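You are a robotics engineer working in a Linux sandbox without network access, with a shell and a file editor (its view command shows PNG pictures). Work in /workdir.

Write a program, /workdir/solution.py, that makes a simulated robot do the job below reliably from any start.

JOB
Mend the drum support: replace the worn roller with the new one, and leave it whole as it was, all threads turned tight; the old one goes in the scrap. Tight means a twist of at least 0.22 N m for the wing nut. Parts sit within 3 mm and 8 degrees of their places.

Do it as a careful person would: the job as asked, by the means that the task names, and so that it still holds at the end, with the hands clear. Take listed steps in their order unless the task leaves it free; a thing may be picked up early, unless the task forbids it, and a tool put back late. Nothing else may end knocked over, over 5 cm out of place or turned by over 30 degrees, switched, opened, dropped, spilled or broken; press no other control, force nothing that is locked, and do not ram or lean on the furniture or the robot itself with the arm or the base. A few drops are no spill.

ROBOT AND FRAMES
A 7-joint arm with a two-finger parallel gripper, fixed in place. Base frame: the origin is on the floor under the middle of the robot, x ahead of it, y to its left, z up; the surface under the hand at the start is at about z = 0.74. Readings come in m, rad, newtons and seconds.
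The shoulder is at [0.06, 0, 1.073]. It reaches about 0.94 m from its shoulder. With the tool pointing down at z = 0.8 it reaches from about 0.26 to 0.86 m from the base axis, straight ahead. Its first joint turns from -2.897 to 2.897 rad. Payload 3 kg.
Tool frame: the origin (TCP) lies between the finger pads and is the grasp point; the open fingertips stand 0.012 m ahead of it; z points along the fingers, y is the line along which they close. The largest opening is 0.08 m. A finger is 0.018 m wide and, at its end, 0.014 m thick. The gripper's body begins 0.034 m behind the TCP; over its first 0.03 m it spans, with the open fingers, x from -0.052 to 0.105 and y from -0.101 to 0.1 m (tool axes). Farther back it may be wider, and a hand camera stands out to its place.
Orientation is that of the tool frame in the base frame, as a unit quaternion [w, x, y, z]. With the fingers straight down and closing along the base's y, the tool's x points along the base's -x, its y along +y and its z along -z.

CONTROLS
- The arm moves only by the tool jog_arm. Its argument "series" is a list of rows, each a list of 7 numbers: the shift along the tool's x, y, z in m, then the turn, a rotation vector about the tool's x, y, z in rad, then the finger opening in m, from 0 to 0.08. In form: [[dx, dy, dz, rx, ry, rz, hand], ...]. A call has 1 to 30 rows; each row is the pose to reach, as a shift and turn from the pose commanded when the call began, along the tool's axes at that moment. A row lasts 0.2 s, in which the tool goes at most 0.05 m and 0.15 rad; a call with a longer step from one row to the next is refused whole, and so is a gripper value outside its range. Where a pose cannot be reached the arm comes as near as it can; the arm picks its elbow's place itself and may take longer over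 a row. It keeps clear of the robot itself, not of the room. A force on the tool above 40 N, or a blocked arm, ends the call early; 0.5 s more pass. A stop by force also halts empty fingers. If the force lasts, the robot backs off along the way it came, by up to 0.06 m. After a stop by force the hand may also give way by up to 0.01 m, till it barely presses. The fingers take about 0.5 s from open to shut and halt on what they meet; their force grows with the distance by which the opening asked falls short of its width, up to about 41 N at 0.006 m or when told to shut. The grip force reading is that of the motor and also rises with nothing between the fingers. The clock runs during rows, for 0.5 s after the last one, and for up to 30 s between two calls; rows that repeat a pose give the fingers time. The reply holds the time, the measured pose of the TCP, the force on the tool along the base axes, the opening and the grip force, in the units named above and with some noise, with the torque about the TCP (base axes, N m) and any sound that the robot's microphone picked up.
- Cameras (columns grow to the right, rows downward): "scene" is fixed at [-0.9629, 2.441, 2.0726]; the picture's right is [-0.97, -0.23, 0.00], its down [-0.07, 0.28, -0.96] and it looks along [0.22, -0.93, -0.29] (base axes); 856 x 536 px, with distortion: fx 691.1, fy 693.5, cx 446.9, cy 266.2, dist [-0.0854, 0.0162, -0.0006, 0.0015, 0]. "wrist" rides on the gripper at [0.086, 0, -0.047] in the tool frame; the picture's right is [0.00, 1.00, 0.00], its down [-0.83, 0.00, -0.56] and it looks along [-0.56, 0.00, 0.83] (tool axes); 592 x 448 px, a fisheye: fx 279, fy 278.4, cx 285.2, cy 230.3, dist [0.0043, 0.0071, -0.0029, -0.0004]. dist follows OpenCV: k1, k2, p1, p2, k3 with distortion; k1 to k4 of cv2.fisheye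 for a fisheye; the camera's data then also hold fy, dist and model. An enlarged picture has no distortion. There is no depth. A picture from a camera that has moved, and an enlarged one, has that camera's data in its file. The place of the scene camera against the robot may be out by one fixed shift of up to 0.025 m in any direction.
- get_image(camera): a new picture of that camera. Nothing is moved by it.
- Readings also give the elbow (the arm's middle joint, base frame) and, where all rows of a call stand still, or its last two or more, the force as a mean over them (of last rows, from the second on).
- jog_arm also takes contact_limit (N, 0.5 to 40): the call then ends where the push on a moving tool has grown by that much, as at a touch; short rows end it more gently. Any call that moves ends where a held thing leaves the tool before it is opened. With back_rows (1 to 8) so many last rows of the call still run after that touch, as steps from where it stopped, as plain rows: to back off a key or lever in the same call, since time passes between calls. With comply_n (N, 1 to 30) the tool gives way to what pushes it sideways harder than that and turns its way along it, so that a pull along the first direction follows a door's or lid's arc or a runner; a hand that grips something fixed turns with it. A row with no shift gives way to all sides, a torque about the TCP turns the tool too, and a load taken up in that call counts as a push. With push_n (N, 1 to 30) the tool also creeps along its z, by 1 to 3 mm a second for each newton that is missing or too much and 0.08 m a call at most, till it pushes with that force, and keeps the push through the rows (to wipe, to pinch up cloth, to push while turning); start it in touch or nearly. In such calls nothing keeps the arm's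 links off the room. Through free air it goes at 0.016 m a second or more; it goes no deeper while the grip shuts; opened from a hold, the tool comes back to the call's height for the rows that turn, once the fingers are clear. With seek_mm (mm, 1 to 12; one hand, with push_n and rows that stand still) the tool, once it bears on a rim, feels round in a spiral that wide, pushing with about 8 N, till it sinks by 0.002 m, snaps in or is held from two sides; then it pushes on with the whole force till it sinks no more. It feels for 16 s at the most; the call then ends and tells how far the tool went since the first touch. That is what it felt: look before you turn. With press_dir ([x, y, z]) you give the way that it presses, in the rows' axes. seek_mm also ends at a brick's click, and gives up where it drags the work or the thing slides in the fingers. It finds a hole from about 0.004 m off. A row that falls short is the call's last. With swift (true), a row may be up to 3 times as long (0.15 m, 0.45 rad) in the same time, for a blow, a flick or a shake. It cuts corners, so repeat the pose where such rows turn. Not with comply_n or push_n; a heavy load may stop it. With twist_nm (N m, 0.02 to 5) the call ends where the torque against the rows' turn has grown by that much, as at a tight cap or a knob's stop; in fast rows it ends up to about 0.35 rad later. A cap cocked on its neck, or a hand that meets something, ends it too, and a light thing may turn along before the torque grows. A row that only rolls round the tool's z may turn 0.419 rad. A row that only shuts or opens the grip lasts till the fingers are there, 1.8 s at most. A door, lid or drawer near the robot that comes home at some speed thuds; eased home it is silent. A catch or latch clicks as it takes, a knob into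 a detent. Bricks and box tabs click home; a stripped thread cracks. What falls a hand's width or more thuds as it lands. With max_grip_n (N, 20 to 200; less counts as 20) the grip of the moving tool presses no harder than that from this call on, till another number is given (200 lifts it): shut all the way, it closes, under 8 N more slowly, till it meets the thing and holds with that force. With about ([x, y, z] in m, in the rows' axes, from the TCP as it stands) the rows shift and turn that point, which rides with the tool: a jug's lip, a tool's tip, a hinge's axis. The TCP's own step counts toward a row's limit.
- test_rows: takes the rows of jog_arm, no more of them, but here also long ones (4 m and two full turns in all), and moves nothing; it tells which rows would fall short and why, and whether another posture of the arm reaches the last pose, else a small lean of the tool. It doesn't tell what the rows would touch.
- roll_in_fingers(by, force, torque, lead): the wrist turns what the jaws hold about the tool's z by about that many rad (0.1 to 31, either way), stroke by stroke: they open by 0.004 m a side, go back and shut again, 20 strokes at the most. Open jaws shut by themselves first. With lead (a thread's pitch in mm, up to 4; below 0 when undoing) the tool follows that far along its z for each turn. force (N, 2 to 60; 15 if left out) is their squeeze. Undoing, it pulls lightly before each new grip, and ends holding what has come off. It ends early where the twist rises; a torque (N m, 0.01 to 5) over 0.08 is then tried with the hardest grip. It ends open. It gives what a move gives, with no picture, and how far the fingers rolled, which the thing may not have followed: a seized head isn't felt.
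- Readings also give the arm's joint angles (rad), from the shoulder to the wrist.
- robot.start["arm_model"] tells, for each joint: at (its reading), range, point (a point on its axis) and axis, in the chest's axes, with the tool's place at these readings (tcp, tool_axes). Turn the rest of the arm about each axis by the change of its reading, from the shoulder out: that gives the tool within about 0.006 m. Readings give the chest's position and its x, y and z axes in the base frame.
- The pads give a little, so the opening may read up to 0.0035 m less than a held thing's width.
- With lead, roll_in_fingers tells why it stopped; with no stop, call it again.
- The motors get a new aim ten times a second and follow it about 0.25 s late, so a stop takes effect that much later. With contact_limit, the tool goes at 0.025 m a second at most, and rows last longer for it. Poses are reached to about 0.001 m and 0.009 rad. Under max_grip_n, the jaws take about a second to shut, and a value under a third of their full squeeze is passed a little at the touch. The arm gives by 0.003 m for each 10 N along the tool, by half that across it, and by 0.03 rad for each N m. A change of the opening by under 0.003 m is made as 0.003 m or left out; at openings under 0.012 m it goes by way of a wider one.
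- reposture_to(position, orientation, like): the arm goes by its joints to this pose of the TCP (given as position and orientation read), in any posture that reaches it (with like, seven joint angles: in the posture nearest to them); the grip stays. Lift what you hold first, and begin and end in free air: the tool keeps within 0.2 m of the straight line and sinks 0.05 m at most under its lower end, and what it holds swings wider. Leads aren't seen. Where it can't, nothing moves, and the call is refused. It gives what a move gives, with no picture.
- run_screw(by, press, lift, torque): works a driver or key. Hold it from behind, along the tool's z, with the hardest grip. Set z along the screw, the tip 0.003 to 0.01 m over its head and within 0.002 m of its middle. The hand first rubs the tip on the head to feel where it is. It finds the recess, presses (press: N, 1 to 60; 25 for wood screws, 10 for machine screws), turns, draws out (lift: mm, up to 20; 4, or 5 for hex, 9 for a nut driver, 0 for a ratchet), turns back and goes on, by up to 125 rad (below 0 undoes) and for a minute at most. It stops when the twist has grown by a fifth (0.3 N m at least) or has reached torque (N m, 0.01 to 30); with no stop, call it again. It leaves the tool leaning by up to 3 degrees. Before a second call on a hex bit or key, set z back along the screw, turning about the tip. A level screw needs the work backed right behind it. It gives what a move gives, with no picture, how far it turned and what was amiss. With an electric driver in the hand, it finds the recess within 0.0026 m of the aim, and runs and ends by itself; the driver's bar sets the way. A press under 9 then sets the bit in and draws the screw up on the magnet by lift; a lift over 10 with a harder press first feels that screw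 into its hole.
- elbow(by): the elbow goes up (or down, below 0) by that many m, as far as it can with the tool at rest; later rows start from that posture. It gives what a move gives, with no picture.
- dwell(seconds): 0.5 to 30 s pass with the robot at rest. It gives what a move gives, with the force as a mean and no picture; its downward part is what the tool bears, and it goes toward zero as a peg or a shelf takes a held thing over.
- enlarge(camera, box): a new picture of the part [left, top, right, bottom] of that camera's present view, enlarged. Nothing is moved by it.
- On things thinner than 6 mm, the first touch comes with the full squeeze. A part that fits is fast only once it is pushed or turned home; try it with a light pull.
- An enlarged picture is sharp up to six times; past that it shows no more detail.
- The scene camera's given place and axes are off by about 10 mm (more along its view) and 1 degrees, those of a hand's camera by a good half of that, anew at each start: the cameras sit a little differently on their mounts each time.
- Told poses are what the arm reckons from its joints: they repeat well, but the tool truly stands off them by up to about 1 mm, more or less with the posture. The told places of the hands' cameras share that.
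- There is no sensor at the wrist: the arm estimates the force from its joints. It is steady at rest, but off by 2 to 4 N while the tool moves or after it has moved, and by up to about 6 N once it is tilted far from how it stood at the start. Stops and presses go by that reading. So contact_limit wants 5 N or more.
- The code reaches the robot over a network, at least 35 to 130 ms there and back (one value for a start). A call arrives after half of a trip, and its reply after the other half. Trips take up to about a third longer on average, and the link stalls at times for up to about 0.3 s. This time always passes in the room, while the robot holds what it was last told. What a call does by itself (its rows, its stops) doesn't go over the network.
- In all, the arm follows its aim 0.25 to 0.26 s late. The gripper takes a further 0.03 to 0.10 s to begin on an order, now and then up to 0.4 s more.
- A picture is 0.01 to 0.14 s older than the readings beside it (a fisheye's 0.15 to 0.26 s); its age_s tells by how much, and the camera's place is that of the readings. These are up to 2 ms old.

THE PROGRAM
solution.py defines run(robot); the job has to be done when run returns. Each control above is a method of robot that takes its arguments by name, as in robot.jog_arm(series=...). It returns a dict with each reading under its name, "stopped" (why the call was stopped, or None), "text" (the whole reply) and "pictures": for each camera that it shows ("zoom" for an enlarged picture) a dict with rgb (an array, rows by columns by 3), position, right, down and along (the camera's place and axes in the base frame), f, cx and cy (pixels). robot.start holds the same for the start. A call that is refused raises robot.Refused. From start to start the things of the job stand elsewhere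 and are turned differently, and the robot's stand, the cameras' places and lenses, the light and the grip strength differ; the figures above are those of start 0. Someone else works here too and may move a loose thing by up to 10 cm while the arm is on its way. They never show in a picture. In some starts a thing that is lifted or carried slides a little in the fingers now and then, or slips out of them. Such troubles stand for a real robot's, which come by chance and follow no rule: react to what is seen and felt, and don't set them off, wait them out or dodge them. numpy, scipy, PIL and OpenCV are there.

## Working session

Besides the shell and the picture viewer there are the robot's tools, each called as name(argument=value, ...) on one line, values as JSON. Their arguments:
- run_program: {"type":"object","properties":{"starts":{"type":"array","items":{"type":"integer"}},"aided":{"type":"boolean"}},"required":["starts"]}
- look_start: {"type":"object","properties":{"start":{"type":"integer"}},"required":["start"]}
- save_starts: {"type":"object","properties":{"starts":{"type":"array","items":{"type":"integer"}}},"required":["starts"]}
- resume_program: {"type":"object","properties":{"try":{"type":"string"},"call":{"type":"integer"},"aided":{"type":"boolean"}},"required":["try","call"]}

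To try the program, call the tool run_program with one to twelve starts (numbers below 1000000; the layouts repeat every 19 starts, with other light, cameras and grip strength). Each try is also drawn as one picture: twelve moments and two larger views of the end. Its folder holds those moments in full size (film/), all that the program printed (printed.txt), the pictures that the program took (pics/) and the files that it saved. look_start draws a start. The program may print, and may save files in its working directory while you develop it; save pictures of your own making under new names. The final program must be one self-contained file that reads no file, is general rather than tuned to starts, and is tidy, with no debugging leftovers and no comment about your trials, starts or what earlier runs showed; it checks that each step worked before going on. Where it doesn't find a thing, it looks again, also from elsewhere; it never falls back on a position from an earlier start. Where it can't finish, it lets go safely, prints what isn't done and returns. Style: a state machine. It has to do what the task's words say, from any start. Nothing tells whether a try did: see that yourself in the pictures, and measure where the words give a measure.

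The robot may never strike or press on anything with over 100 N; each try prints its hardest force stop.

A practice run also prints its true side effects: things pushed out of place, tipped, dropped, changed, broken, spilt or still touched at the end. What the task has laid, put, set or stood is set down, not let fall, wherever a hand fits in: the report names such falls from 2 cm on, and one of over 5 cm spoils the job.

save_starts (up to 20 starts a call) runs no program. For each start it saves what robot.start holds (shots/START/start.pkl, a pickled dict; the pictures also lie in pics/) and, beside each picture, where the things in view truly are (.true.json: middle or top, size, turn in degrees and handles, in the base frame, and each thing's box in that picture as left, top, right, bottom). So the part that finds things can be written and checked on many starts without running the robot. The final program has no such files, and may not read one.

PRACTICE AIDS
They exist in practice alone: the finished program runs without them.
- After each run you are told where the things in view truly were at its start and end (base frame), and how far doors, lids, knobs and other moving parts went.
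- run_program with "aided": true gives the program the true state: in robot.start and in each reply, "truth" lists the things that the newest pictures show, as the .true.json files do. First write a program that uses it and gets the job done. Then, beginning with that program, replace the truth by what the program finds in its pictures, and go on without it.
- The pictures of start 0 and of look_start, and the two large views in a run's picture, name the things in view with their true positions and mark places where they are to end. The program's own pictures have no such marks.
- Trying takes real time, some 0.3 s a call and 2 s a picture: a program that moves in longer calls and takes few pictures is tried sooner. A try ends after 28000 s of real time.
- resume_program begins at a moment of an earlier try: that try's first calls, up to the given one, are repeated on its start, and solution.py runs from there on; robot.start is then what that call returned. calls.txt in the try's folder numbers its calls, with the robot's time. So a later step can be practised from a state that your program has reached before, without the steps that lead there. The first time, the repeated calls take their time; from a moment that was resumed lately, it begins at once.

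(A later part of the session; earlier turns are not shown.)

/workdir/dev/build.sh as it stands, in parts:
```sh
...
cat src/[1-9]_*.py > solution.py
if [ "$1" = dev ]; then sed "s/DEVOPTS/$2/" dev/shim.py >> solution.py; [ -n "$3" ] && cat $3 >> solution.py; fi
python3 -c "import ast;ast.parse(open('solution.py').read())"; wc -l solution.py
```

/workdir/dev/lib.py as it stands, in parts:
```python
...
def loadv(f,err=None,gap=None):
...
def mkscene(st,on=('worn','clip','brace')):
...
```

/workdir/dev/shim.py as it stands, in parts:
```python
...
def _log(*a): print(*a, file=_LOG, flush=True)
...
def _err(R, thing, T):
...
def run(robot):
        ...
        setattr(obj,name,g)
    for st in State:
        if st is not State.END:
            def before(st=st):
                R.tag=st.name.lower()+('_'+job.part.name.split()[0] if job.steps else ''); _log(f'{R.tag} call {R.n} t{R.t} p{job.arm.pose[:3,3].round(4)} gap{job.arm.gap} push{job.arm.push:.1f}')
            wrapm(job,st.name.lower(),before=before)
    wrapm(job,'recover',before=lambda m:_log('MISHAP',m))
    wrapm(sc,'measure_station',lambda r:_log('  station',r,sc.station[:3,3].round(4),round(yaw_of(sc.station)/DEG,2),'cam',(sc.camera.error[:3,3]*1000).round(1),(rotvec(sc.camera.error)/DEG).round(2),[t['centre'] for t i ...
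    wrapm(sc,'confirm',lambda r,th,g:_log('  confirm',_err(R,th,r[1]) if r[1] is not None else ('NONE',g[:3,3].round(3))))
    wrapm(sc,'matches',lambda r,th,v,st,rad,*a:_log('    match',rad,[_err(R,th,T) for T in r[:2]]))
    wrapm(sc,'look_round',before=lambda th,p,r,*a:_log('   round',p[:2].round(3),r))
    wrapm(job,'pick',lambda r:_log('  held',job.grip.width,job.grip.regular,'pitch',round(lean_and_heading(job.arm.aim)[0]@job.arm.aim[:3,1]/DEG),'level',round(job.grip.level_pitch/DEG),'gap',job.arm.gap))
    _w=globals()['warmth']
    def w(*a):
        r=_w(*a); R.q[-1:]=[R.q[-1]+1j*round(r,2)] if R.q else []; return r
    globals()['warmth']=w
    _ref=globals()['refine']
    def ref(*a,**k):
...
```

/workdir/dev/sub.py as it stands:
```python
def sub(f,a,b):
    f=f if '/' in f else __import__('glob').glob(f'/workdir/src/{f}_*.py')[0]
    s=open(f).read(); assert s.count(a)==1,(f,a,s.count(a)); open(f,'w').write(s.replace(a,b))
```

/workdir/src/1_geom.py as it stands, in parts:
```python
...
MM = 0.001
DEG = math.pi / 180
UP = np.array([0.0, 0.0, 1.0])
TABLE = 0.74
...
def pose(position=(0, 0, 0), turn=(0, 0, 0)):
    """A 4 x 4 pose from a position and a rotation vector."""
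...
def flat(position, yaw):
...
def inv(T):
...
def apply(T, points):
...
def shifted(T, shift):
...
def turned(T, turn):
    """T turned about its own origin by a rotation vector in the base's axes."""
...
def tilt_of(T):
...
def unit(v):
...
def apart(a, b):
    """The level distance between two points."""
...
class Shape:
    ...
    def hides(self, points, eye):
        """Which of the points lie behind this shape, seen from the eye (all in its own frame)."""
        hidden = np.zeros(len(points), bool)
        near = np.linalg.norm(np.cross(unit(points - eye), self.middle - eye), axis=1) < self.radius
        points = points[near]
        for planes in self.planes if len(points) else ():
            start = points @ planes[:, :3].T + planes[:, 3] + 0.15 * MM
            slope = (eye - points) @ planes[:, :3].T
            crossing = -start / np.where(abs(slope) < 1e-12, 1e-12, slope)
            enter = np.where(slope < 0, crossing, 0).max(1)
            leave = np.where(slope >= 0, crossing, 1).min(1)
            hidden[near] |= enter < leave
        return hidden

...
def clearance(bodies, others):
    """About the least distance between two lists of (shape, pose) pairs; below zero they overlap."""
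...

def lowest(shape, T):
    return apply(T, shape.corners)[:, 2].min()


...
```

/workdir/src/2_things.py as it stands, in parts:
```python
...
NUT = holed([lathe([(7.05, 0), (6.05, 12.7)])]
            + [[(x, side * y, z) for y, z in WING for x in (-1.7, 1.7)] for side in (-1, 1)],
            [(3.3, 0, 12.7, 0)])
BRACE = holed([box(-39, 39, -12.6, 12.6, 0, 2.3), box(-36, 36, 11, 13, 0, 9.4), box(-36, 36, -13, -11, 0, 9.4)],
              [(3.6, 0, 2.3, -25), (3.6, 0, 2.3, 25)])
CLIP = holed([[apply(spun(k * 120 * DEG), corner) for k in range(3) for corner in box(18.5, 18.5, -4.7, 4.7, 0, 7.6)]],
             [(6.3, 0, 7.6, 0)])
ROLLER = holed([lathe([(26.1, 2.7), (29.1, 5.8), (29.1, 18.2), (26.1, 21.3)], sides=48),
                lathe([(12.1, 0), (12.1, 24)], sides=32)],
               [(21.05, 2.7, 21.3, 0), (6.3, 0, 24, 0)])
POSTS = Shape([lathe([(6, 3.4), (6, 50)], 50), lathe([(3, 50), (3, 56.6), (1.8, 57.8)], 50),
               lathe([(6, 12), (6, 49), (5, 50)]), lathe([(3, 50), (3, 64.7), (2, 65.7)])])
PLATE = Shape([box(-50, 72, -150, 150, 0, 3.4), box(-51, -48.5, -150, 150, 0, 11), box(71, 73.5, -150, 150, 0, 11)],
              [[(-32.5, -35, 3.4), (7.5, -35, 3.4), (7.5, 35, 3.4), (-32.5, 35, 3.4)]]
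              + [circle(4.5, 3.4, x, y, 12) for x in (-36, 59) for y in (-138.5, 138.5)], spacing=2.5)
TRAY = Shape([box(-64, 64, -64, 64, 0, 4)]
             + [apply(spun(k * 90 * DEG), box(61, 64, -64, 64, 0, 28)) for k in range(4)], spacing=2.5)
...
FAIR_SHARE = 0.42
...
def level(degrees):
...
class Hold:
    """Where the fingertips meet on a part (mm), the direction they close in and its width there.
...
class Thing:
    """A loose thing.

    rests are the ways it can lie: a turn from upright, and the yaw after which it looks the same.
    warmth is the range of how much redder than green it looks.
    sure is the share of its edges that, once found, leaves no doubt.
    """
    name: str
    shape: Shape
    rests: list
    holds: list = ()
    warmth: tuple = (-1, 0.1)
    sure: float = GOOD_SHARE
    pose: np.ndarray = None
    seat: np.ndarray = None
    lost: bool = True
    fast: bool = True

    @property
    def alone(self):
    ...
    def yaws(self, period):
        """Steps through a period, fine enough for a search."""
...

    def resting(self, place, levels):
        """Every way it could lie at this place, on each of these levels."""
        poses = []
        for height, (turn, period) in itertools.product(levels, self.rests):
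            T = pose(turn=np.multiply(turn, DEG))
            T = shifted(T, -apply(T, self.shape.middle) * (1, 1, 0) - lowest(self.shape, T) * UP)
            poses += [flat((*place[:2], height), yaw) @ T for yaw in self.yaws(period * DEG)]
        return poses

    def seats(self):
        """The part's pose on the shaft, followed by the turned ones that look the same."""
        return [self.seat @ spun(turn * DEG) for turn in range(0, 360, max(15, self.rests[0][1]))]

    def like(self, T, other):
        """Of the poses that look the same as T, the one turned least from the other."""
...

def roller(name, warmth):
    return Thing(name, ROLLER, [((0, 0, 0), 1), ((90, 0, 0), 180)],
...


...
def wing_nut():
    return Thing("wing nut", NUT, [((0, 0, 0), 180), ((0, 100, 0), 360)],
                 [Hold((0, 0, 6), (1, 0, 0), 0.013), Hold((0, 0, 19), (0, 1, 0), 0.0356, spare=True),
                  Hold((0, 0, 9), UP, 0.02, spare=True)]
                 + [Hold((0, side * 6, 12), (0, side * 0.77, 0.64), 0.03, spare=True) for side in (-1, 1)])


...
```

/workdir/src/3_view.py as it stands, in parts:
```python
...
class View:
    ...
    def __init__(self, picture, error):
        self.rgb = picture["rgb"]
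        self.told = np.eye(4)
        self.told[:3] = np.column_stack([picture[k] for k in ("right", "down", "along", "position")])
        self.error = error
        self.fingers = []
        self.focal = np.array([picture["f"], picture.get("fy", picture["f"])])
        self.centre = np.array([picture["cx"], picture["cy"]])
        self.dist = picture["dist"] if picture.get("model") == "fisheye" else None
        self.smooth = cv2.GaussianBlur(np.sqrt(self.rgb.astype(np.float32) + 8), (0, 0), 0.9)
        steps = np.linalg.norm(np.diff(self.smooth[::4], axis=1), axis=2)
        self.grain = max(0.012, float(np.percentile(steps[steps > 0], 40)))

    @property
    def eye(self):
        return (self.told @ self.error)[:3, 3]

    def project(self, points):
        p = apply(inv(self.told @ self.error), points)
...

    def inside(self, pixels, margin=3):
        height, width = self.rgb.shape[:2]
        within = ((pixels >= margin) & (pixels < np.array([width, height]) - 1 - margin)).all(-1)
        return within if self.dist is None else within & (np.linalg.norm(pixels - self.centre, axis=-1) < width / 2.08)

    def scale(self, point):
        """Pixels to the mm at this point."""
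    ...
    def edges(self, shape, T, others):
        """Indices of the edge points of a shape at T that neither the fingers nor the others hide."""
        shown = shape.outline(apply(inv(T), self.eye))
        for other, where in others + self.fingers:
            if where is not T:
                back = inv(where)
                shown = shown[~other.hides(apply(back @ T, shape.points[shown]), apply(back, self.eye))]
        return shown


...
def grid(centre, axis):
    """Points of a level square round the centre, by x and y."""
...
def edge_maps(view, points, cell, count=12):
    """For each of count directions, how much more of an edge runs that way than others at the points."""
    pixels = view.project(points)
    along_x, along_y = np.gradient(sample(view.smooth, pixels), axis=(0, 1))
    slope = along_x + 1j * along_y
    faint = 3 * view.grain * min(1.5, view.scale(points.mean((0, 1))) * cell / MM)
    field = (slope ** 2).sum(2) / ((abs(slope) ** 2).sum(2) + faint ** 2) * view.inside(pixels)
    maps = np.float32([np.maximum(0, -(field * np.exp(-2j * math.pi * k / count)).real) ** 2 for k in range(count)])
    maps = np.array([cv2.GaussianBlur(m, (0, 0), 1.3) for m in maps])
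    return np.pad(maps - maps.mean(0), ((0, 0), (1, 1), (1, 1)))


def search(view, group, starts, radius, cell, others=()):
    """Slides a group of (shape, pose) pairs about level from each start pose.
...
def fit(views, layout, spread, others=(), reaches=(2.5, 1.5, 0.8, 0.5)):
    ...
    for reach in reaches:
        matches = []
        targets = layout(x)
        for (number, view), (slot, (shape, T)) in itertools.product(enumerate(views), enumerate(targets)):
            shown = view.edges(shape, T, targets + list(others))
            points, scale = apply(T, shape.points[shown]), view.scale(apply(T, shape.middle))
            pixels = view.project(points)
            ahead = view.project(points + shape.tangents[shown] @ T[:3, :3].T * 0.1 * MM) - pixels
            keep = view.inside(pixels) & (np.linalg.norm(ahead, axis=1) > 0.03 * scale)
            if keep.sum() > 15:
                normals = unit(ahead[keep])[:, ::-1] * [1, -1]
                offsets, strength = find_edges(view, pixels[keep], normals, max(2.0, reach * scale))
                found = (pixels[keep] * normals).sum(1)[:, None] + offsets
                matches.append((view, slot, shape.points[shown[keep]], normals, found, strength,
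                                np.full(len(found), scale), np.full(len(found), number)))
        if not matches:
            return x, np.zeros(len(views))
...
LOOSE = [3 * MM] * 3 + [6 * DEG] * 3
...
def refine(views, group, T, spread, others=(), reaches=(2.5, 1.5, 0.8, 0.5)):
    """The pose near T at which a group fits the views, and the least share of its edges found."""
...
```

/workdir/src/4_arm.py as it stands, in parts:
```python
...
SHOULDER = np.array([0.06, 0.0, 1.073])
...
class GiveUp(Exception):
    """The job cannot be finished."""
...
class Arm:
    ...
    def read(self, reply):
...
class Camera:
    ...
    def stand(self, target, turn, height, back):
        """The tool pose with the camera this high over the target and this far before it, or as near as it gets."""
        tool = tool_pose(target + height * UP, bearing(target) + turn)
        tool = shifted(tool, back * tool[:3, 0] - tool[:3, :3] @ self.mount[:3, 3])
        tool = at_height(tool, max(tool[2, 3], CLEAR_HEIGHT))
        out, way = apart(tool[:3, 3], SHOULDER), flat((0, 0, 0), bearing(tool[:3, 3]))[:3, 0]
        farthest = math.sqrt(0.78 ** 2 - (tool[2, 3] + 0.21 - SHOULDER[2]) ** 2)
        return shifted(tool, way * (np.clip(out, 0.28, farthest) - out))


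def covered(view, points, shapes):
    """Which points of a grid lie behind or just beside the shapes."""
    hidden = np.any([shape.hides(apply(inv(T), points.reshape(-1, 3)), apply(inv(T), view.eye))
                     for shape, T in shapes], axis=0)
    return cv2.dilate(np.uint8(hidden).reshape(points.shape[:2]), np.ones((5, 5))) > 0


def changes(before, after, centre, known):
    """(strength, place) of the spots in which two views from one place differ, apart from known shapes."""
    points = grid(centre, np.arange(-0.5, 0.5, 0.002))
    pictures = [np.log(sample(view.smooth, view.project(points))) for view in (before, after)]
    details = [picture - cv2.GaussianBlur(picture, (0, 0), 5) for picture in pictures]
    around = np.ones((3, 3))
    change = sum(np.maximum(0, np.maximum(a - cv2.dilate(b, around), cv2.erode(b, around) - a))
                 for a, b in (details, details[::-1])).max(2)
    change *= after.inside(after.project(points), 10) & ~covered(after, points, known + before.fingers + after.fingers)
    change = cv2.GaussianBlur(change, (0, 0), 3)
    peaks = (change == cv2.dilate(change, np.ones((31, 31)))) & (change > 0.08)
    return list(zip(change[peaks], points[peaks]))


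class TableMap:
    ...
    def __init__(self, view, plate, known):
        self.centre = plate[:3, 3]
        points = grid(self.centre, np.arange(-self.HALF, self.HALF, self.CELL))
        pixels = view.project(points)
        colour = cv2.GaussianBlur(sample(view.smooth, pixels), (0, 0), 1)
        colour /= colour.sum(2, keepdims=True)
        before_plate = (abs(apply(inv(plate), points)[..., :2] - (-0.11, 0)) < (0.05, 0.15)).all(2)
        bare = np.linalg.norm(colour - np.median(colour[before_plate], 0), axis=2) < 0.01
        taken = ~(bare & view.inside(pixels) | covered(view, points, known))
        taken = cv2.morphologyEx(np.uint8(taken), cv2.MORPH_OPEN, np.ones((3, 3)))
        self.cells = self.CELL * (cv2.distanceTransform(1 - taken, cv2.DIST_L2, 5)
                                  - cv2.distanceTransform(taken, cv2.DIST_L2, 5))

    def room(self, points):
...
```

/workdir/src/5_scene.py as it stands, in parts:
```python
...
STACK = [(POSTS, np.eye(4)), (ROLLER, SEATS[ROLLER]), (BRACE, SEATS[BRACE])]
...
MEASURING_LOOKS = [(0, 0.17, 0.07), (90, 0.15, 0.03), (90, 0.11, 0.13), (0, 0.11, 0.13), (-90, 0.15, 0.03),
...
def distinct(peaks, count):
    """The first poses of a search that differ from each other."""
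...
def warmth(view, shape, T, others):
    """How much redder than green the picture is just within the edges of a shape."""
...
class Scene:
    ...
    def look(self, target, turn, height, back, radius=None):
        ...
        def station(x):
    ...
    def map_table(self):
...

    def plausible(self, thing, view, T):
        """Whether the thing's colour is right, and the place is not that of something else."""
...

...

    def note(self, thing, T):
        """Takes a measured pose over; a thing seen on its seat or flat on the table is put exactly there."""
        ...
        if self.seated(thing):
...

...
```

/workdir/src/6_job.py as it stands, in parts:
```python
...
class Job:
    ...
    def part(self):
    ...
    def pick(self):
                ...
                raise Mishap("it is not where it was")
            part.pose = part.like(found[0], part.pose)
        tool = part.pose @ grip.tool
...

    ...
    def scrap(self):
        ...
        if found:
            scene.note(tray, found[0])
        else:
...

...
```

```bash
cd /workdir && python3 - <<'E'
exec(open('dev/sub.py').read())
# ---- view: leave out explained edges
sub('3','''        self.grain = max(0.012, float(np.percentile(steps[steps > 0], 40)))
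''','''        self.grain = max(0.012, float(np.percentile(steps[steps > 0], 40)))
        self.usable = np.zeros(self.rgb.shape[:2], np.uint8)
        self.usable[3:-4, 3:-4] = 1
        if self.dist is not None:
            pixels = np.dstack(np.indices(self.usable.shape)[::-1])
            self.usable[np.linalg.norm(pixels - self.centre, axis=2) > self.usable.shape[1] / 2.08] = 0
''')
sub('3','''    def inside(self, pixels, margin=3):
        height, width = self.rgb.shape[:2]
        within = ((pixels >= margin) & (pixels < np.array([width, height]) - 1 - margin)).all(-1)
        return within if self.dist is None else within & (np.linalg.norm(pixels - self.centre, axis=-1) < width / 2.08)
''','''    def shows(self, pixels):
        columns, rows = np.moveaxis(pixels.clip(0, np.array(self.usable.shape[::-1]) - 1).round().astype(int), -1, 0)
        return self.usable[rows, columns] > 0

    def ignore(self, known):
        """Leaves out the edges that these known shapes account for."""
        for shape, T in known:
            shown = self.edges(shape, T, known)
            ends = shape.points[shown, None] + shape.tangents[shown, None] * [[-MM], [MM]]
            width = round(2.2 * self.scale(apply(T, shape.middle)))
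            cv2.polylines(self.usable, np.int32(self.project(apply(T, ends)).clip(-1e4, 1e4).round()), False, 0, width)
''')
sub('3','* view.inside(pixels)','* view.shows(pixels)')
sub('3','keep = view.inside(pixels)','keep = view.shows(pixels)')
sub('4','after.inside(after.project(points), 10)','after.shows(after.project(points))')
sub('4','bare & view.inside(pixels)','bare & view.shows(pixels)')
# ---- things
sub('2','((0, 100, 0), 360)','((0, 94, 0), 360)')
sub('2','''    def resting(self, place, levels):
        """Every way it could lie at this place, on each of these levels."""
        poses = []
        for height, (turn, period) in itertools.product(levels, self.rests):''','''    def resting(self, place, levels, tumbled=False):
        """Every way it could lie at this place on each of these levels: flat, or also leaning on something."""
        poses = []
        for height, (turn, period) in itertools.product(levels, self.rests + (self.leans if tumbled else [])):''')
sub('2','''    rests are the ways it can lie: a turn from upright, and the yaw after which it looks the same.
''','''    rests are the ways it can lie flat: a turn from upright, and the yaw after which it looks the same.
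    leans are further ones, against something else.
''')
sub('2','''    rests: list
    holds''','''    rests: list
    leans: list = ()
    holds''')
s=open('src/2_things.py').read()
a=s.index('def roller(')
s=s[:a]+'''def leaning(tilts, axes):
    """Rests that are tilted by each of these angles about each of these level axes."""
    return [(tilt * level(axis), 360) for tilt in tilts for axis in axes]


def roller(name, warmth):
    return Thing(name, ROLLER, [((0, 0, 0), 1), ((90, 0, 0), 180)], leaning((12, 25, 45, 68), [0]),
                 [Hold((0, 0, 13), level(angle), 0.058) for angle in range(0, 180, 15)], warmth)


def clip():
    return Thing("clip", CLIP, [((0, 0, 0), 120), ((0, -90, 0), 180)], leaning((20, 40, 62), (0, 30, 60, 90)),
                 [Hold(2.6 * level(angle) + 3 * UP, level(angle), 0.032) for angle in (0, 120, 240)])


def brace():
    return Thing("brace", BRACE, [((0, 0, 0), 180), ((180, 0, 0), 180), ((90, 0, 0), 360)],
                 leaning((14, 30, 50, 165), (0, 45, 90, 135)),
                 [Hold((x, 0, 3), level(90), 0.026) for x in (0, -15, 15, -28, 28)])


def wing_nut():
    return Thing("wing nut", NUT, [((0, 0, 0), 180), ((0, 94, 0), 360)],
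                 leaning((25, 60, 95, 125, 155), (0, 30, 60, 90, 120, 150)) + leaning([180], [0]),
                 [Hold((0, 0, 6), level(0), 0.013), Hold((0, 0, 19), level(90), 0.0356, spare=True)])


def scrap_tray():
    return Thing("scrap tray", TRAY, [((0, 0, 0), 90)], [], warmth=(0.25, 1), sure=FAIR_SHARE)
'''
s=s.replace("leans: list = ()","leans: list")
s=s.replace('''    def seats(self):''','''    def rough_holds(self):
        """Spare holds across the whole part as it lies, in every level direction."""
        for angle in range(0, 180, 15):
            closing = level(angle) @ self.pose[:3, :3]
            span = (self.shape.corners - self.shape.middle) @ closing
            if np.ptp(span) < 0.068:
                middle = self.shape.middle + closing * (span.min() + span.max()) / 2
                yield Hold(middle / MM, closing, np.ptp(span), spare=True)

    def seats(self):''')
open('src/2_things.py','w').write(s)
# ---- scene
s=open('src/5_scene.py').read()
a=s.index('    def plausible('); b=s.index('    def note(')
s=s[:a]+'''    def look_for(self, thing, *where):
        view = self.look(*where)
        if thing.lost:
            view.ignore(self.others(thing))
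        return view

    def solids(self, thing):
        """The other shapes that neither pass through the thing nor bear it."""
        return [(shape, T) for shape, T in self.others(thing) if shape not in (POSTS, PLATE, TRAY)]

    def plausible(self, thing, view, T):
        """Whether the thing's colour is right, and the place is near and not that of something else."""
        solids = self.solids(thing)
        return (thing.warmth[0] < warmth(view, thing.shape, T, self.others(thing)) - self.neutral < thing.warmth[1]
                and self.table.room(T[:3, 3]) > -thing.shape.radius - 0.01 and apart(T[:3, 3], SHOULDER) < 0.9
                and all(apart(T[:3, 3], where[:3, 3]) > 0.02 for shape, where in solids if shape is thing.shape)
                and clearance([(thing.shape, T)], solids) > -4 * MM)

    def matches(self, thing, view, starts, radius, cell, tries, spread=LOOSE, least=FAIR_SHARE):
        """(share, pose) of the places at which the thing fits the view, the best first."""
        others = self.others(thing)
        peaks = search(view, thing.alone, starts, radius, cell, others if radius < 0.02 else ())[:3000]
        middles = np.array([apply(T, thing.shape.middle) for _, T in peaks]).reshape(-1, 3)
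        in_sight = ~hidden(middles, view.eye, self.solids(thing))
        found = []
        for T in distinct(itertools.compress(peaks, in_sight), tries):
            T, share = refine([view], thing.alone, T, spread, others, (max(2.5, 2 * cell / MM), 2, 1.2, 0.6))
            if share > least and self.plausible(thing, view, T):
                found.append((share, T))
        return sorted(found, key=lambda f: -f[0])

    def confirm(self, thing, guess):
        """The share of the thing's edges found in two close looks near the guess, and its pose."""
        middle, radius = apply(guess, thing.shape.middle), thing.shape.radius + 0.025
        height = max(0.15, 2.2 * thing.shape.radius)
        turns = thing.yaws(thing.rests[0][1] * DEG) if tilt_of(guess) < 10 * DEG else (-0.15, 0, 0.15)
        starts = [turned(guess, yaw * UP) for yaw in turns]
        views, found, fits = [], [], [(0, None)]
        for turn, back in ((0, 0.05), (90 * DEG, 0.08), (-90 * DEG, 0.08)):
            view = self.look_for(thing, middle, turn, height * (0.85 if turn else 1), back, radius)
            for first, T in views:
                sight = unit(apply(T, thing.shape.middle) - first.eye)
                deeper = [shifted(T, sight * depth * MM) for depth in range(-18, 19, 3)]
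                for T in distinct(search(view, thing.alone, deeper, 2 * MM, MM, self.others(thing)), 2):
                    fits.append(refine([first, view], thing.alone, T, LOOSE, self.others(thing), (3, 2, 1.2, 0.8, 0.5))[::-1])
            if max(share for share, _ in fits) > thing.sure:
                break
            views += [(view, T) for _, T in self.matches(thing, view, starts, 0.015, MM, 5)[:1]]
            if turn and not views:
                break
        return max(fits, key=lambda f: f[0])

    def look_round(self, thing, place, reach, turn=0.0):
        """Poses at which the thing may lie within reach of a place, on the table or up on the shaft."""
        view = self.look_for(thing, place, turn, 0.13 + reach, 0.04, reach + thing.shape.radius + 0.01)
        found = self.matches(thing, view, thing.resting(place, [TABLE + 2 * MM], reach < 0.08), reach, MM, 30)
        shaft = self.station[:3, 3]
        if apart(place, shaft) < reach + 0.03:
            found += self.matches(thing, view, thing.resting(shaft, np.add(STACK_LEVELS, TABLE)), 0.05, MM, 30)
        return distinct(sorted(found, key=lambda f: -f[0]), 2)

    def sightings(self, thing):
        """Poses at which the thing may lie: where it was, where the table has changed, or anywhere."""
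        if not thing.lost:
            yield thing.pose
        thing.lost = True
        view = self.map_table()
        last = self.station[:3, 3] if thing.pose is None else np.array([*thing.middle[:2], TABLE])
        loose = [(other.shape, other.pose) for other in self.things if not (other.lost or other is self.tray)]
        spots = changes(self.first_view, view, self.plate[:3, 3], loose)
        spots.sort(key=lambda spot: -spot[0] / (0.15 + apart(spot[1], last)))
        for place in [place for _, place in spots if self.table.room(place) > -0.04][:4]:
            yield from self.look_round(thing, place, 0.045)
        yield from distinct(self.matches(thing, view, thing.resting(self.plate[:3, 3], [TABLE]), 0.45, 3 * MM, 40), 3)
        for turn in (0, 90 * DEG, -90 * DEG, 180 * DEG):
            yield from self.look_round(thing, last, 0.07, turn)
        places = grid(last, np.arange(-2, 3) * 0.16).reshape(-1, 3)
        for place in sorted(places, key=lambda place: apart(place, last)):
            if self.table.room(place) > -0.02 and 0.25 < apart(place, SHOULDER) < 0.85:
                yield from self.look_round(thing, place, 0.1, 70 * DEG)

    def locate(self, thing):
        """Finds the thing: at the first sure sighting, or else at the best of all."""
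        best, most = None, FAIR_SHARE
        for guess in self.sightings(thing):
            share, T = self.confirm(thing, guess)
            if share > most:
                best, most = T, share
            if most > thing.sure:
                break
        if best is None:
            raise GiveUp(f"the {thing.name} cannot be found")
        searched = thing.lost
        self.note(thing, best)
        if searched:
            self.map_table()

'''+s[b:]
s=s.replace("views, found, fits = [], [], [(0, None)]","views, fits = [], [(0, None)]")
s=s.replace("STACK_LEVELS = [0.003, 0.012, 0.022, 0.03, 0.036, 0.044, 0.051, 0.058, 0.065]","STACK_LEVELS = [0.012, 0.024, 0.036, 0.045, 0.053, 0.062]")
open('src/5_scene.py','w').write(s)
sub('1','''def lowest(shape, T):''','''def hidden(points, eye, shapes):
    """Which of the points lie behind any of the (shape, pose) pairs."""
    behind = np.zeros(len(points), bool)
    for shape, T in shapes:
        back = inv(T)
        behind |= shape.hides(apply(back, points), apply(back, eye))
    return behind


def lowest(shape, T):''')
sub('3','''        for other, where in others + self.fingers:
            if where is not T:
                back = inv(where)
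                shown = shown[~other.hides(apply(back @ T, shape.points[shown]), apply(back, self.eye))]
        return shown
''','''        rest = [(other, where) for other, where in others + self.fingers if where is not T]
        return shown[~hidden(apply(T, shape.points[shown]), self.eye, rest)]
''')
sub('4','''    hidden = np.any([shape.hides(apply(inv(T), points.reshape(-1, 3)), apply(inv(T), view.eye))
                     for shape, T in shapes], axis=0)
    return cv2.dilate(np.uint8(hidden).reshape(points.shape[:2]), np.ones((5, 5))) > 0
''','''    behind = hidden(points.reshape(-1, 3), view.eye, shapes).reshape(points.shape[:2])
    return cv2.dilate(np.uint8(behind), np.ones((5, 5))) > 0
''')
sub('1','''        hidden = np.zeros(len(points), bool)
        near =''','''        behind = np.zeros(len(points), bool)
        near =''')
sub('1','''            hidden[near] |= enter < leave
        return hidden''','''            behind[near] |= enter < leave
        return behind''')
sub('4','farthest = math.sqrt(0.78 ** 2','farthest = math.sqrt(0.77 ** 2')
sub('6','part.pose = part.like(found[0], part.pose)','part.pose = part.like(found[0][1], part.pose)')
sub('6','scene.note(tray, found[0])','scene.note(tray, found[0][1])')
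s=open('dev/shim.py').read()
s=s.replace("[_err(R,th,T) for T in r[:2]]","[f'{q:.2f} '+_err(R,th,T) for q,T in r[:2]]")
s=s.replace("_log('  confirm',_err(","_log('  confirm',round(r[0],2),_err(")
open('dev/shim.py','w').write(s)
E
cat > dev/n1.py <<'E'
exec(open('dev/lib.py').read())
# replay the close pictures after a drop through the new matcher
for run,st,c,rng in (('018_start36',flat((.6602,-.0295,.74),0),(.636,-.001,.75),(23,26)),('018_start41',flat((.5232,.481,.74),45*DEG),(.518,.439,.75),(23,26)),('018_start35',flat((.71,-.18,.74),0),(.673,-.183,.753),(77,84))):
    fs=sorted(glob.glob(f'runs/{run}/*.pkl')); sc=mkscene(st); nut=sc.nut
    if '35' in run: sc.worn.warmth=(-1,1)
    sc.table=type('T',(),{'room':lambda s,p:1})()
    for f in fs[rng[0]:rng[1]]:
        v=loadv(f)
        if v.dist is not None: continue
        sc.look=lambda *a:v
        t=time.time(); ray=(v.told@v.error)[:3,2]; place=np.array([c[0]+.01,c[1]-.01,.74])
        v.ignore(sc.others(nut))
        F=sc.matches(nut,v,nut.resting(place,[.742],True),.045,MM,30,least=.3); t1=time.time()-t
        G=sc.matches(nut,v,nut.resting(st[:3,3],np.add(STACK_LEVELS,.74)),.05,MM,30,least=.3)
        fm=lambda F:[(round(float(q),2),round(float(np.linalg.norm(apply(T,NUT.middle)-c))*1000),round(tilt_of(T)/DEG)) for q,T in F[:4]]
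        print(f[-26:],f'{t1:.1f}s',fm(F),fm(G)[:2])
E
python3 dev/n1.py
```

```text
start36/026_check_wing.pkl 3.4s [(0.49, 27, 98), (0.48, 51, 94), (0.41, 33, 151), (0.41, 24, 97)] [(0.7, 66, 0), (0.63, 63, 1)]
start41/025_check_wing.pkl 3.3s [(0.59, 29, 125), (0.52, 29, 93), (0.48, 29, 91), (0.47, 33, 25)] [(0.41, 47, 96), (0.4, 55, 95)]
start41/026_check_wing.pkl 3.2s [(0.64, 22, 125), (0.57, 40, 26), (0.5, 18, 123), (0.48, 18, 126)] [(0.91, 67, 2), (0.88, 69, 0)]
start35/078_check_wing.pkl 3.3s [(0.64, 3, 127), (0.45, 3, 127), (0.42, 36, 22), (0.42, 13, 93)] [(0.37, 36, 89), (0.35, 50, 93)]
start35/079_check_wing.pkl 3.3s [(0.7, 3, 126), (0.63, 43, 93), (0.57, 43, 95), (0.49, 43, 93)] [(0.47, 23, 93), (0.42, 42, 93)]
start35/080_check_wing.pkl 3.3s [(0.77, 2, 126), (0.7, 11, 100), (0.56, 7, 101), (0.54, 15, 153)] [(0.46, 69, 95), (0.46, 65, 94)]
start35/081_check_wing.pkl 3.2s [(0.66, 21, 88), (0.64, 24, 88), (0.6, 21, 87), (0.57, 5, 27)] [(0.63, 23, 85), (0.58, 40, 95)]
start35/082_check_wing.pkl 3.2s [(0.72, 2, 126), (0.57, 56, 125), (0.46, 42, 92), (0.43, 49, 94)] [(0.45, 4, 94), (0.45, 59, 94)]
start35/083_check_wing.pkl 3.3s [(0.73, 4, 125), (0.55, 7, 102), (0.48, 27, 120), (0.45, 35, 94)] [(0.41, 56, 92), (0.41, 48, 94)]
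start35/084_check_wing.pkl 3.3s [(0.58, 23, 89), (0.55, 12, 95), (0.53, 11, 156), (0.52, 20, 25)] [(0.6, 69, 99), (0.55, 32, 98)]
```

```bash
cd /workdir && wc -l src/* && cat dev/build.sh && cat src/6_job.py
```

```text
  198 src/1_geom.py
  162 src/2_things.py
  192 src/3_view.py
  255 src/4_arm.py
  258 src/5_scene.py
  442 src/6_job.py
 1507 total
#!/bin/bash
# build.sh            -> final program
# build.sh dev [opts] [extra.py] -> with the development shim
cd /workdir
cat src/[1-9]_*.py > solution.py
if [ "$1" = dev ]; then sed "s/DEVOPTS/$2/" dev/shim.py >> solution.py; [ -n "$3" ] && cat $3 >> solution.py; fi
python3 -c "import ast;ast.parse(open('solution.py').read())"; wc -l solution.py


# ---------------------------------------------------------------- choosing how to hold and place

TIP_CLEARANCE = 2.8 * MM
PITCH_RANGE = (-22 * DEG, 55 * DEG)


@dataclass
class Grip:
    """The tool's pose in the frame of the part it holds, and the part's width there."""
    tool: np.ndarray
    width: float
    regular: bool = True

    @property
    def opening(self):
        return min(WIDEST, self.width + 0.02)

    @property
    def level_pitch(self):
        """The tool's pitch at which the part is upright."""
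        up = self.tool[2, :3]
        return math.atan2(up[0], -up[2])

    def carrying(self, shape, place, heading, pitch):
        """The tool pose that has the part's middle over the place and its lowest point on it."""
        tool = tool_pose((0, 0, 0), heading, pitch)
        part = tool @ inv(self.tool)
        return shifted(tool, place - apply(part, shape.middle) * (1, 1, 0) - lowest(shape, part) * UP)


def awkwardness(scene, part, tool, opening):
    """A cost for having the hand here; infinite if it is out of reach or would hit something known."""
    if not reachable(tool):
        return math.inf
    bodies = hand_at(tool, opening)
    room = clearance(bodies, scene.others(part))
    if room < MM or min(lowest(shape, T) for shape, T in bodies) < TABLE - MM:
        return math.inf
    return 0.3 * abs(wrist_turn(tool)) + 1.5 * max(0.0, 1 - room / 0.01) + 15 * scene.table.overlap(bodies)


def easiest(scene, part, options):
    """Of the (cost, tool pose, opening, result) options, the result that is cheapest with its awkwardness."""
    best, least = None, math.inf
    for cost, tool, opening, result in sorted(options, key=lambda option: option[0] + 0.3 * abs(wrist_turn(option[1]))):
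        if cost + 0.3 * abs(wrist_turn(tool)) >= least:
            break
        cost += awkwardness(scene, part, tool, opening)
        if cost < least:
            best, least = result, cost
    return best


def grip_options(part, floor):
    """The ways to take a part as it lies, with the fingertips kept above the floor."""
    lying = tilt_of(part.pose) > 45 * DEG
    for hold, side, pitch in itertools.product(part.holds, (1, -1), (0, -10, 10, -20, 20, 35, 50)):
        closing = side * part.pose[:3, :3] @ hold.closing
        if abs(closing[2]) > 0.6:
            continue
        middle = apply(part.pose, np.multiply(hold.middle, MM))
        tool = tool_pose(middle, math.atan2(closing[1], closing[0]) - 90 * DEG, pitch * DEG) @ pose(-FINGERTIPS * UP)
        rise = floor + (0 if lying else TIP_CLEARANCE) - lowest(hand(0), tool)
        if rise > 4.5 * MM:
            continue
        tool = shifted(tool, max(rise, -6 * MM if lying else 0) * UP)
        grip = Grip(inv(part.pose) @ tool, hold.width)
        at_seat = [reachable(T @ grip.tool) for T in part.seats()]
        grip.regular = any(at_seat) and not hold.spare and pitch == 0 and tilt_of(part.pose) < 4 * DEG
        left_tilted = tilt_of(tool_pose((0, 0, 0), 0, np.clip(grip.level_pitch, *PITCH_RANGE)) @ inv(grip.tool))
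        cost = 2 * (not grip.regular) + 0.8 * (not at_seat[0] and part.shape is not ROLLER)
        cost += 0.02 * math.hypot(*hold.middle[:2]) + abs(pitch * DEG) + abs(closing[2]) + 5 * left_tilted
        yield cost, tool, grip.opening, grip


# ---------------------------------------------------------------- the state machine

THREAD_PITCH = 1 * MM
THREAD_LENGTH = 6 * MM
TIGHTENING_TURN = 28 * DEG
TIGHT_TWIST = 0.42
STROKE = (-80 * DEG, 100 * DEG)
PAST_WINGS = 0.05
TRIES = 8


class State(Enum):
    SURVEY = auto()
    MEASURE = auto()
    NEXT_STEP = auto()
    CHECK = auto()
    PICK = auto()
    UNSCREW = auto()
    LIFT = auto()
    PARK = auto()
    SCRAP = auto()
    SEAT = auto()
    SNAP = auto()
    TIGHTEN = auto()
    RELEASE = auto()
    FINISH = auto()
    END = auto()


class Job:
    """Each state is the method of its name, which returns the next state."""

    def __init__(self, robot):
        self.robot = robot
        self.arm = Arm(robot)
        self.camera = Camera(self.arm)
        self.scene = scene = Scene(self.camera)
        self.steps = [(scene.nut, State.PARK), (scene.brace, State.PARK), (scene.clip, State.PARK),
                      (scene.worn, State.SCRAP), (scene.new, State.SEAT), (scene.clip, State.SEAT),
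                      (scene.brace, State.SEAT), (scene.nut, State.SEAT), (scene.worn, State.SCRAP)]
        self.headings = [22 * DEG, -25 * DEG, 70 * DEG, 10 * DEG]
        self.grip = None
        self.tries = self.mishaps = 0

    @property
    def part(self):
        return self.steps[0][0]

    @property
    def goal(self):
        return self.steps[0][1]

    def run(self):
        state = State.SURVEY
        try:
            while state is not State.END:
                try:
                    state = getattr(self, state.name.lower())()
                except Mishap as mishap:
                    state = self.recover(mishap)
        except (GiveUp, Mishap, self.robot.Refused) as reason:
            self.give_up(reason)

    def survey(self):
        while self.headings:
            if self.scene.find_support(self.headings.pop(0)):
                return State.MEASURE
        raise GiveUp("the drum support with its worn roller cannot be found")

    def measure(self):
        if not self.scene.measure_station():
            return State.SURVEY
        self.scene.locate(self.scene.tray)
        self.scene.locate(self.scene.new)
        return State.NEXT_STEP

    def next_step(self):
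        if not self.steps:
            return State.FINISH
        self.tries = self.mishaps = 0
        if self.goal is State.PARK:
            self.scene.map_table()
        return State.CHECK

    def check(self):
        """Looks where the step's part is: the step is done, or the part has to be picked up."""
        scene, part = self.scene, self.part
        scene.locate(part)
        if part.seat is None:
            part.seat = part.pose if scene.seated(part) else scene.station @ SEATS[part.shape]
        if {State.PARK: scene.on_table(part),
                State.SCRAP: scene.in_tray(part),
                State.SEAT: scene.seated(part) and part.fast}[self.goal]:
            self.steps.pop(0)
            return State.NEXT_STEP
        self.tries += 1
        if self.tries > TRIES:
            raise GiveUp(f"the {part.name} will not go where it should")
        return State.PICK

    def pick(self):
        arm, scene, part = self.arm, self.scene, self.part
        threaded = part is scene.nut and scene.on_stud(part)
        floor = highest(BRACE, scene.brace.pose) if threaded else 0
        self.grip = grip = easiest(scene, part, grip_options(part, max(floor, lowest(part.shape, part.pose))))
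        if grip is None:
            raise GiveUp(f"the hand cannot get at the {part.name}")
        arm.opening = grip.opening
        arm.travel(shifted(part.pose @ grip.tool, 0.035 * UP))
        if not scene.seated(part):
            view = self.camera.take(part.middle, part.shape.radius + 0.02)
            least = GOOD_SHARE if scene.on_table(part) else 0.35
            found = scene.matches(part, view, [part.pose], 0.006, MM, 2, STANDING, least)
            if not found:
                raise Mishap("it is not where it was")
            part.pose = part.like(found[0][1], part.pose)
        tool = part.pose @ grip.tool
        arm.settle(shifted(tool, 0.022 * UP))
        if arm.lower(tool) > 2.5 * MM:
            raise Mishap("the fingers have landed on something")
        arm.ease()
        arm.set_fingers(0)
        if arm.gap < 0.005 or grip.regular and abs(arm.gap + 1.5 * MM - grip.width) > 4.5 * MM:
            raise Mishap("the fingers have not closed on it properly")
        return State.UNSCREW if threaded else State.LIFT

    def stroke_ends(self):
        return np.add(STROKE, bearing(self.scene.station[:3, 3]))

    def regrip_nut(self, heading, height):
        arm = self.arm
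        arm.set_fingers(PAST_WINGS)
        arm.roll(heading)
        arm.settle(tool_pose((*self.scene.station[:2, 3], height), heading))
        arm.set_fingers(0)
        if arm.gap < 0.007:
            raise Mishap("it is not on the stud")

    def unscrew(self):
        """Turns the nut by half turns till it follows a light pull."""
        arm, nut = self.arm, self.part
        first, last = self.stroke_ends()
        height, seat = arm.aim[2, 3], (self.scene.station @ SEATS[NUT])[2, 3]
        risen = nut.pose[2, 3] - seat
        while risen < THREAD_LENGTH - 1.5 * MM or not arm.comes_up():
            if risen > THREAD_LENGTH + 4 * MM:
                raise Mishap("it does not come off")
            risen += (last - lean_and_heading(arm.aim)[1]) / (2 * math.pi) * THREAD_PITCH
            arm.roll(last)
            self.regrip_nut(first, height)
        self.grip.tool = shifted(self.grip.tool, (nut.pose[2, 3] - seat - THREAD_LENGTH) * UP)
        return State.LIFT

    def lift(self):
        arm, part = self.arm, self.part
        arm.holding = part.lost = True
        part.fast = part.shape not in (CLIP, NUT)
        arm.move(shifted(arm.aim, 0.02 * UP), step=3 * MM)
        return self.goal if self.grip.regular else State.PARK

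    def carry(self, tool):
        """Takes the held part to this tool pose, just clear of what lies along the way."""
        arm, shape = self.arm, self.part.shape
        way = np.linspace(arm.pose[:3, 3], tool[:3, 3], 20)
        tops = [highest(other, T) for other, T in self.scene.others() if other is not PLATE
                and min(apart(point, apply(T, other.middle)) for point in way) < other.radius + 0.07]
        hang = max(T[2, 3] - lowest(shape, T @ inv(self.grip.tool)) for T in (arm.pose, tool))
        arm.travel(tool, max([TABLE + 0.035] + tops) + 0.008 + max(hang, 0.015))

    def see_grip(self):
        """Measures how the part sits in the fingers now."""
        arm, part = self.arm, self.part
        view = self.camera.take(apply(arm.pose @ inv(self.grip.tool), part.shape.middle), part.shape.radius + 0.012)
        held = arm.pose @ inv(self.grip.tool)
        spread = [2 * MM] * 3 + [3 * DEG] * 3
        fits = [refine([view], part.alone, shifted(held, -sunk * UP), spread) for sunk in (0, 4 * MM, 8 * MM)]
        T, share = max(fits, key=lambda f: f[1])
        if share > 0.45:
            self.grip.tool = inv(T) @ arm.pose

    def set_down(self, tool):
        """Lowers the held part till it rests; tells whether that was where the tool pose has it."""
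        arm = self.arm
        arm.settle(shifted(tool, 0.012 * UP))
        if arm.lower(shifted(tool, -6 * MM * UP)) < 0.014:
            return True
        arm.move(shifted(arm.aim, 0.03 * UP))
        return False

    def park(self):
        """Stands the part on a free place, as upright as the hand can lean."""
        scene, part, grip = self.scene, self.part, self.grip
        places = scene.free_places(part)
        while len(places):
            pitch = np.clip(grip.level_pitch, *PITCH_RANGE)
            options = [(0.05 * rank, grip.carrying(part.shape, place, heading, pitch), grip.opening, (place, heading))
                       for rank, place in enumerate(places[:80:2])
                       for heading in bearing(place) + np.arange(-90, 91, 45) * DEG]
            choice = easiest(scene, part, options)
            if choice is None:
                break
            self.carry(shifted(grip.carrying(part.shape, *choice, pitch), 0.025 * UP))
            self.see_grip()
            if abs(grip.level_pitch - pitch) > 4 * DEG:
                pitch = np.clip(grip.level_pitch, *PITCH_RANGE)
            if self.set_down(grip.carrying(part.shape, *choice, pitch)):
                return State.RELEASE
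            places = places[np.linalg.norm(places - choice[0], axis=1) > 0.09]
        raise GiveUp(f"there is no room to put the {part.name} down")

    def tool_in_tray(self):
        grip, tray = self.grip, self.scene.tray.pose
        options = []
        for x, y, turn, pitch in itertools.product((0, -0.02, 0.02), (0, -0.02, 0.02), range(0, 360, 45),
                                                   (0, -4, -8, -12, -18)):
            tool = grip.carrying(ROLLER, apply(tray, (x, y, 0.004)), yaw_of(tray) + turn * DEG, pitch * DEG)
            options.append((10 * math.hypot(x, y) - 0.06 * pitch, tool, grip.width + 0.008, tool))
        tool = easiest(self.scene, self.part, options)
        if tool is None:
            raise GiveUp("the hand cannot get into the scrap tray")
        return tool

    def scrap(self):
        scene, tray = self.scene, self.scene.tray
        self.carry(at_height(self.tool_in_tray(), CLEAR_HEIGHT))
        view = self.camera.take()
        view.fingers.append((ROLLER, self.arm.pose @ inv(self.grip.tool)))
        found = scene.matches(tray, view, tray.resting(tray.middle, [TABLE]), 0.12, 2 * MM, 5, STANDING)
        if found:
            scene.note(tray, found[0][1])
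        else:
            scene.locate(tray)
        tool = self.tool_in_tray()
        self.carry(shifted(tool, 0.04 * UP))
        return State.RELEASE if self.set_down(tool) else State.PARK

    def seat_pose(self):
        """Where the part is to go onto the shaft: as it was, or else turned so that it looks the same."""
        scene, part, grip = self.scene, self.part, self.grip
        options = []
        for rank, T in enumerate(part.seats()):
            if part is scene.nut:
                T = T @ flat(THREAD_LENGTH * UP, TIGHTENING_TURN)
                cost = 5 * (wrist_turn(T @ grip.tool) < 10 * DEG)
            else:
                cost = 2 * (rank > 0 and part is not scene.new)
            options.append((cost, T @ grip.tool, grip.opening, T))
        return easiest(scene, part, options)

    def seat(self):
        """Slides the part down the shaft, feeling for the way where it catches."""
        arm, part, grip = self.arm, self.part, self.grip
        place = self.seat_pose()
        if place is None:
            return State.PARK
        over_stud = (highest(POSTS, self.scene.station) + 0.008 - place[2, 3]) * UP
        self.carry(shifted(place @ grip.tool, over_stud))
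        if part.shape is ROLLER:
            place = flat(place[:3, 3], yaw_of(arm.pose @ inv(grip.tool)))
        self.see_grip()
        if abs(grip.level_pitch) > 7 * DEG:
            return State.PARK
        tool = tool_pose((0, 0, 0), lean_and_heading(place @ grip.tool)[1])
        tool = shifted(tool, place[:3, 3] - (tool @ inv(grip.tool))[:3, 3])
        arm.settle(shifted(tool, over_stud))
        arm.lower(shifted(tool, -3 * MM * UP))
        for _ in range(4):
            if arm.pose[2, 3] - tool[2, 3] < 3 * MM:
                return {CLIP: State.SNAP, NUT: State.TIGHTEN}.get(part.shape, State.RELEASE)
            arm.press(10, seek_mm=3)
        raise Mishap("it does not go onto the shaft")

    def snap(self):
        """Presses the clip into its groove."""
        arm = self.arm
        arm.press(29)
        heard = "snap" in arm.text
        arm.ease()
        if not heard and arm.comes_up():
            raise Mishap("it has not snapped in")
        self.part.fast = True
        return State.RELEASE

    def is_tight(self):
        """Turns on in small steps while the nut resists; tells whether it came to the full twist."""
        arm, twists = self.arm, []
        while wrist_turn(arm.aim) > WRIST_RANGE[0] + 6 * DEG:
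            arm.roll(lean_and_heading(arm.aim)[1] - 6 * DEG)
            twists.append(arm.resisting_twist())
            if sum(twists[-2:]) / 2 > TIGHT_TWIST and len(twists) > 1:
                return True
            if len(twists) > 2 and max(twists[-2:]) < 0.15:
                break
        return False

    def tighten(self):
        """Runs the nut down by half turns till it is tight."""
        arm, nut = self.arm, self.part
        first, last = self.stroke_ends()
        height = highest(BRACE, self.scene.brace.pose) + TIP_CLEARANCE + FINGERTIPS
        for stroke in range(20):
            while not arm.roll(first, 0.2, twist_nm=0.45):
                if self.is_tight():
                    nut.fast = True
                    return State.RELEASE
                if lean_and_heading(arm.aim)[1] < first:
                    break
            if stroke == 0 and arm.comes_up():
                arm.holding = True
                raise Mishap("it has not caught the thread")
            nut.pose, nut.lost = self.scene.station @ SEATS[NUT], False
            self.regrip_nut(lean_and_heading(arm.aim)[1] + math.pi, height)
        raise Mishap("it does not get tight")

    def release(self):
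        arm, part = self.arm, self.part
        arm.ease()
        if arm.holding:
            part.pose, part.lost = arm.pose @ inv(self.grip.tool), False
        arm.set_fingers(min(WIDEST, self.grip.width + 0.01))
        arm.move(shifted(arm.aim, 0.03 * UP), step=0.01)
        return State.CHECK

    def finish(self):
        self.withdraw()
        print("The new roller is fitted and made fast; the worn one is in the scrap tray.")
        return State.END

    def withdraw(self):
        self.arm.move(at_height(self.arm.aim, max(self.arm.aim[2, 3], TABLE + 0.28)))

    def recover(self, mishap):
        """Frees the hand after a mishap: a part that is still held is stood down and taken anew."""
        arm = self.arm
        print(f"{self.part.name}: {mishap}")
        self.mishaps += 1
        if self.mishaps > TRIES:
            raise GiveUp(f"too much has gone wrong with the {self.part.name}")
        if self.scene.table is None:
            return State.SURVEY
        if arm.holding:
            arm.ease()
            return State.PARK
        if self.part.lost:
            self.part.pose = arm.pose @ inv(self.grip.tool)
        arm.set_fingers(max(arm.opening, self.grip.opening if self.grip else 0))
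        return State.CHECK

    def give_up(self, reason):
        """Lets go of what is held on the first thing below, and says what is left to do."""
        arm = self.arm
        try:
            if arm.holding:
                arm.lower(at_height(arm.aim, TABLE))
                arm.ease()
            arm.set_fingers(max(arm.opening, min(WIDEST, arm.gap + 0.01)))
            self.withdraw()
        except (Mishap, self.robot.Refused) as trouble:
            print(f"Could not withdraw: {trouble}")
        doing = {State.PARK: "taking off", State.SCRAP: "scrapping", State.SEAT: "fitting"}
        print(f"Stopped, as {reason}. Not done:", "; ".join(f"{doing[goal]} the {part.name}" for part, goal in self.steps))


def run(robot):
    Job(robot).run()
```

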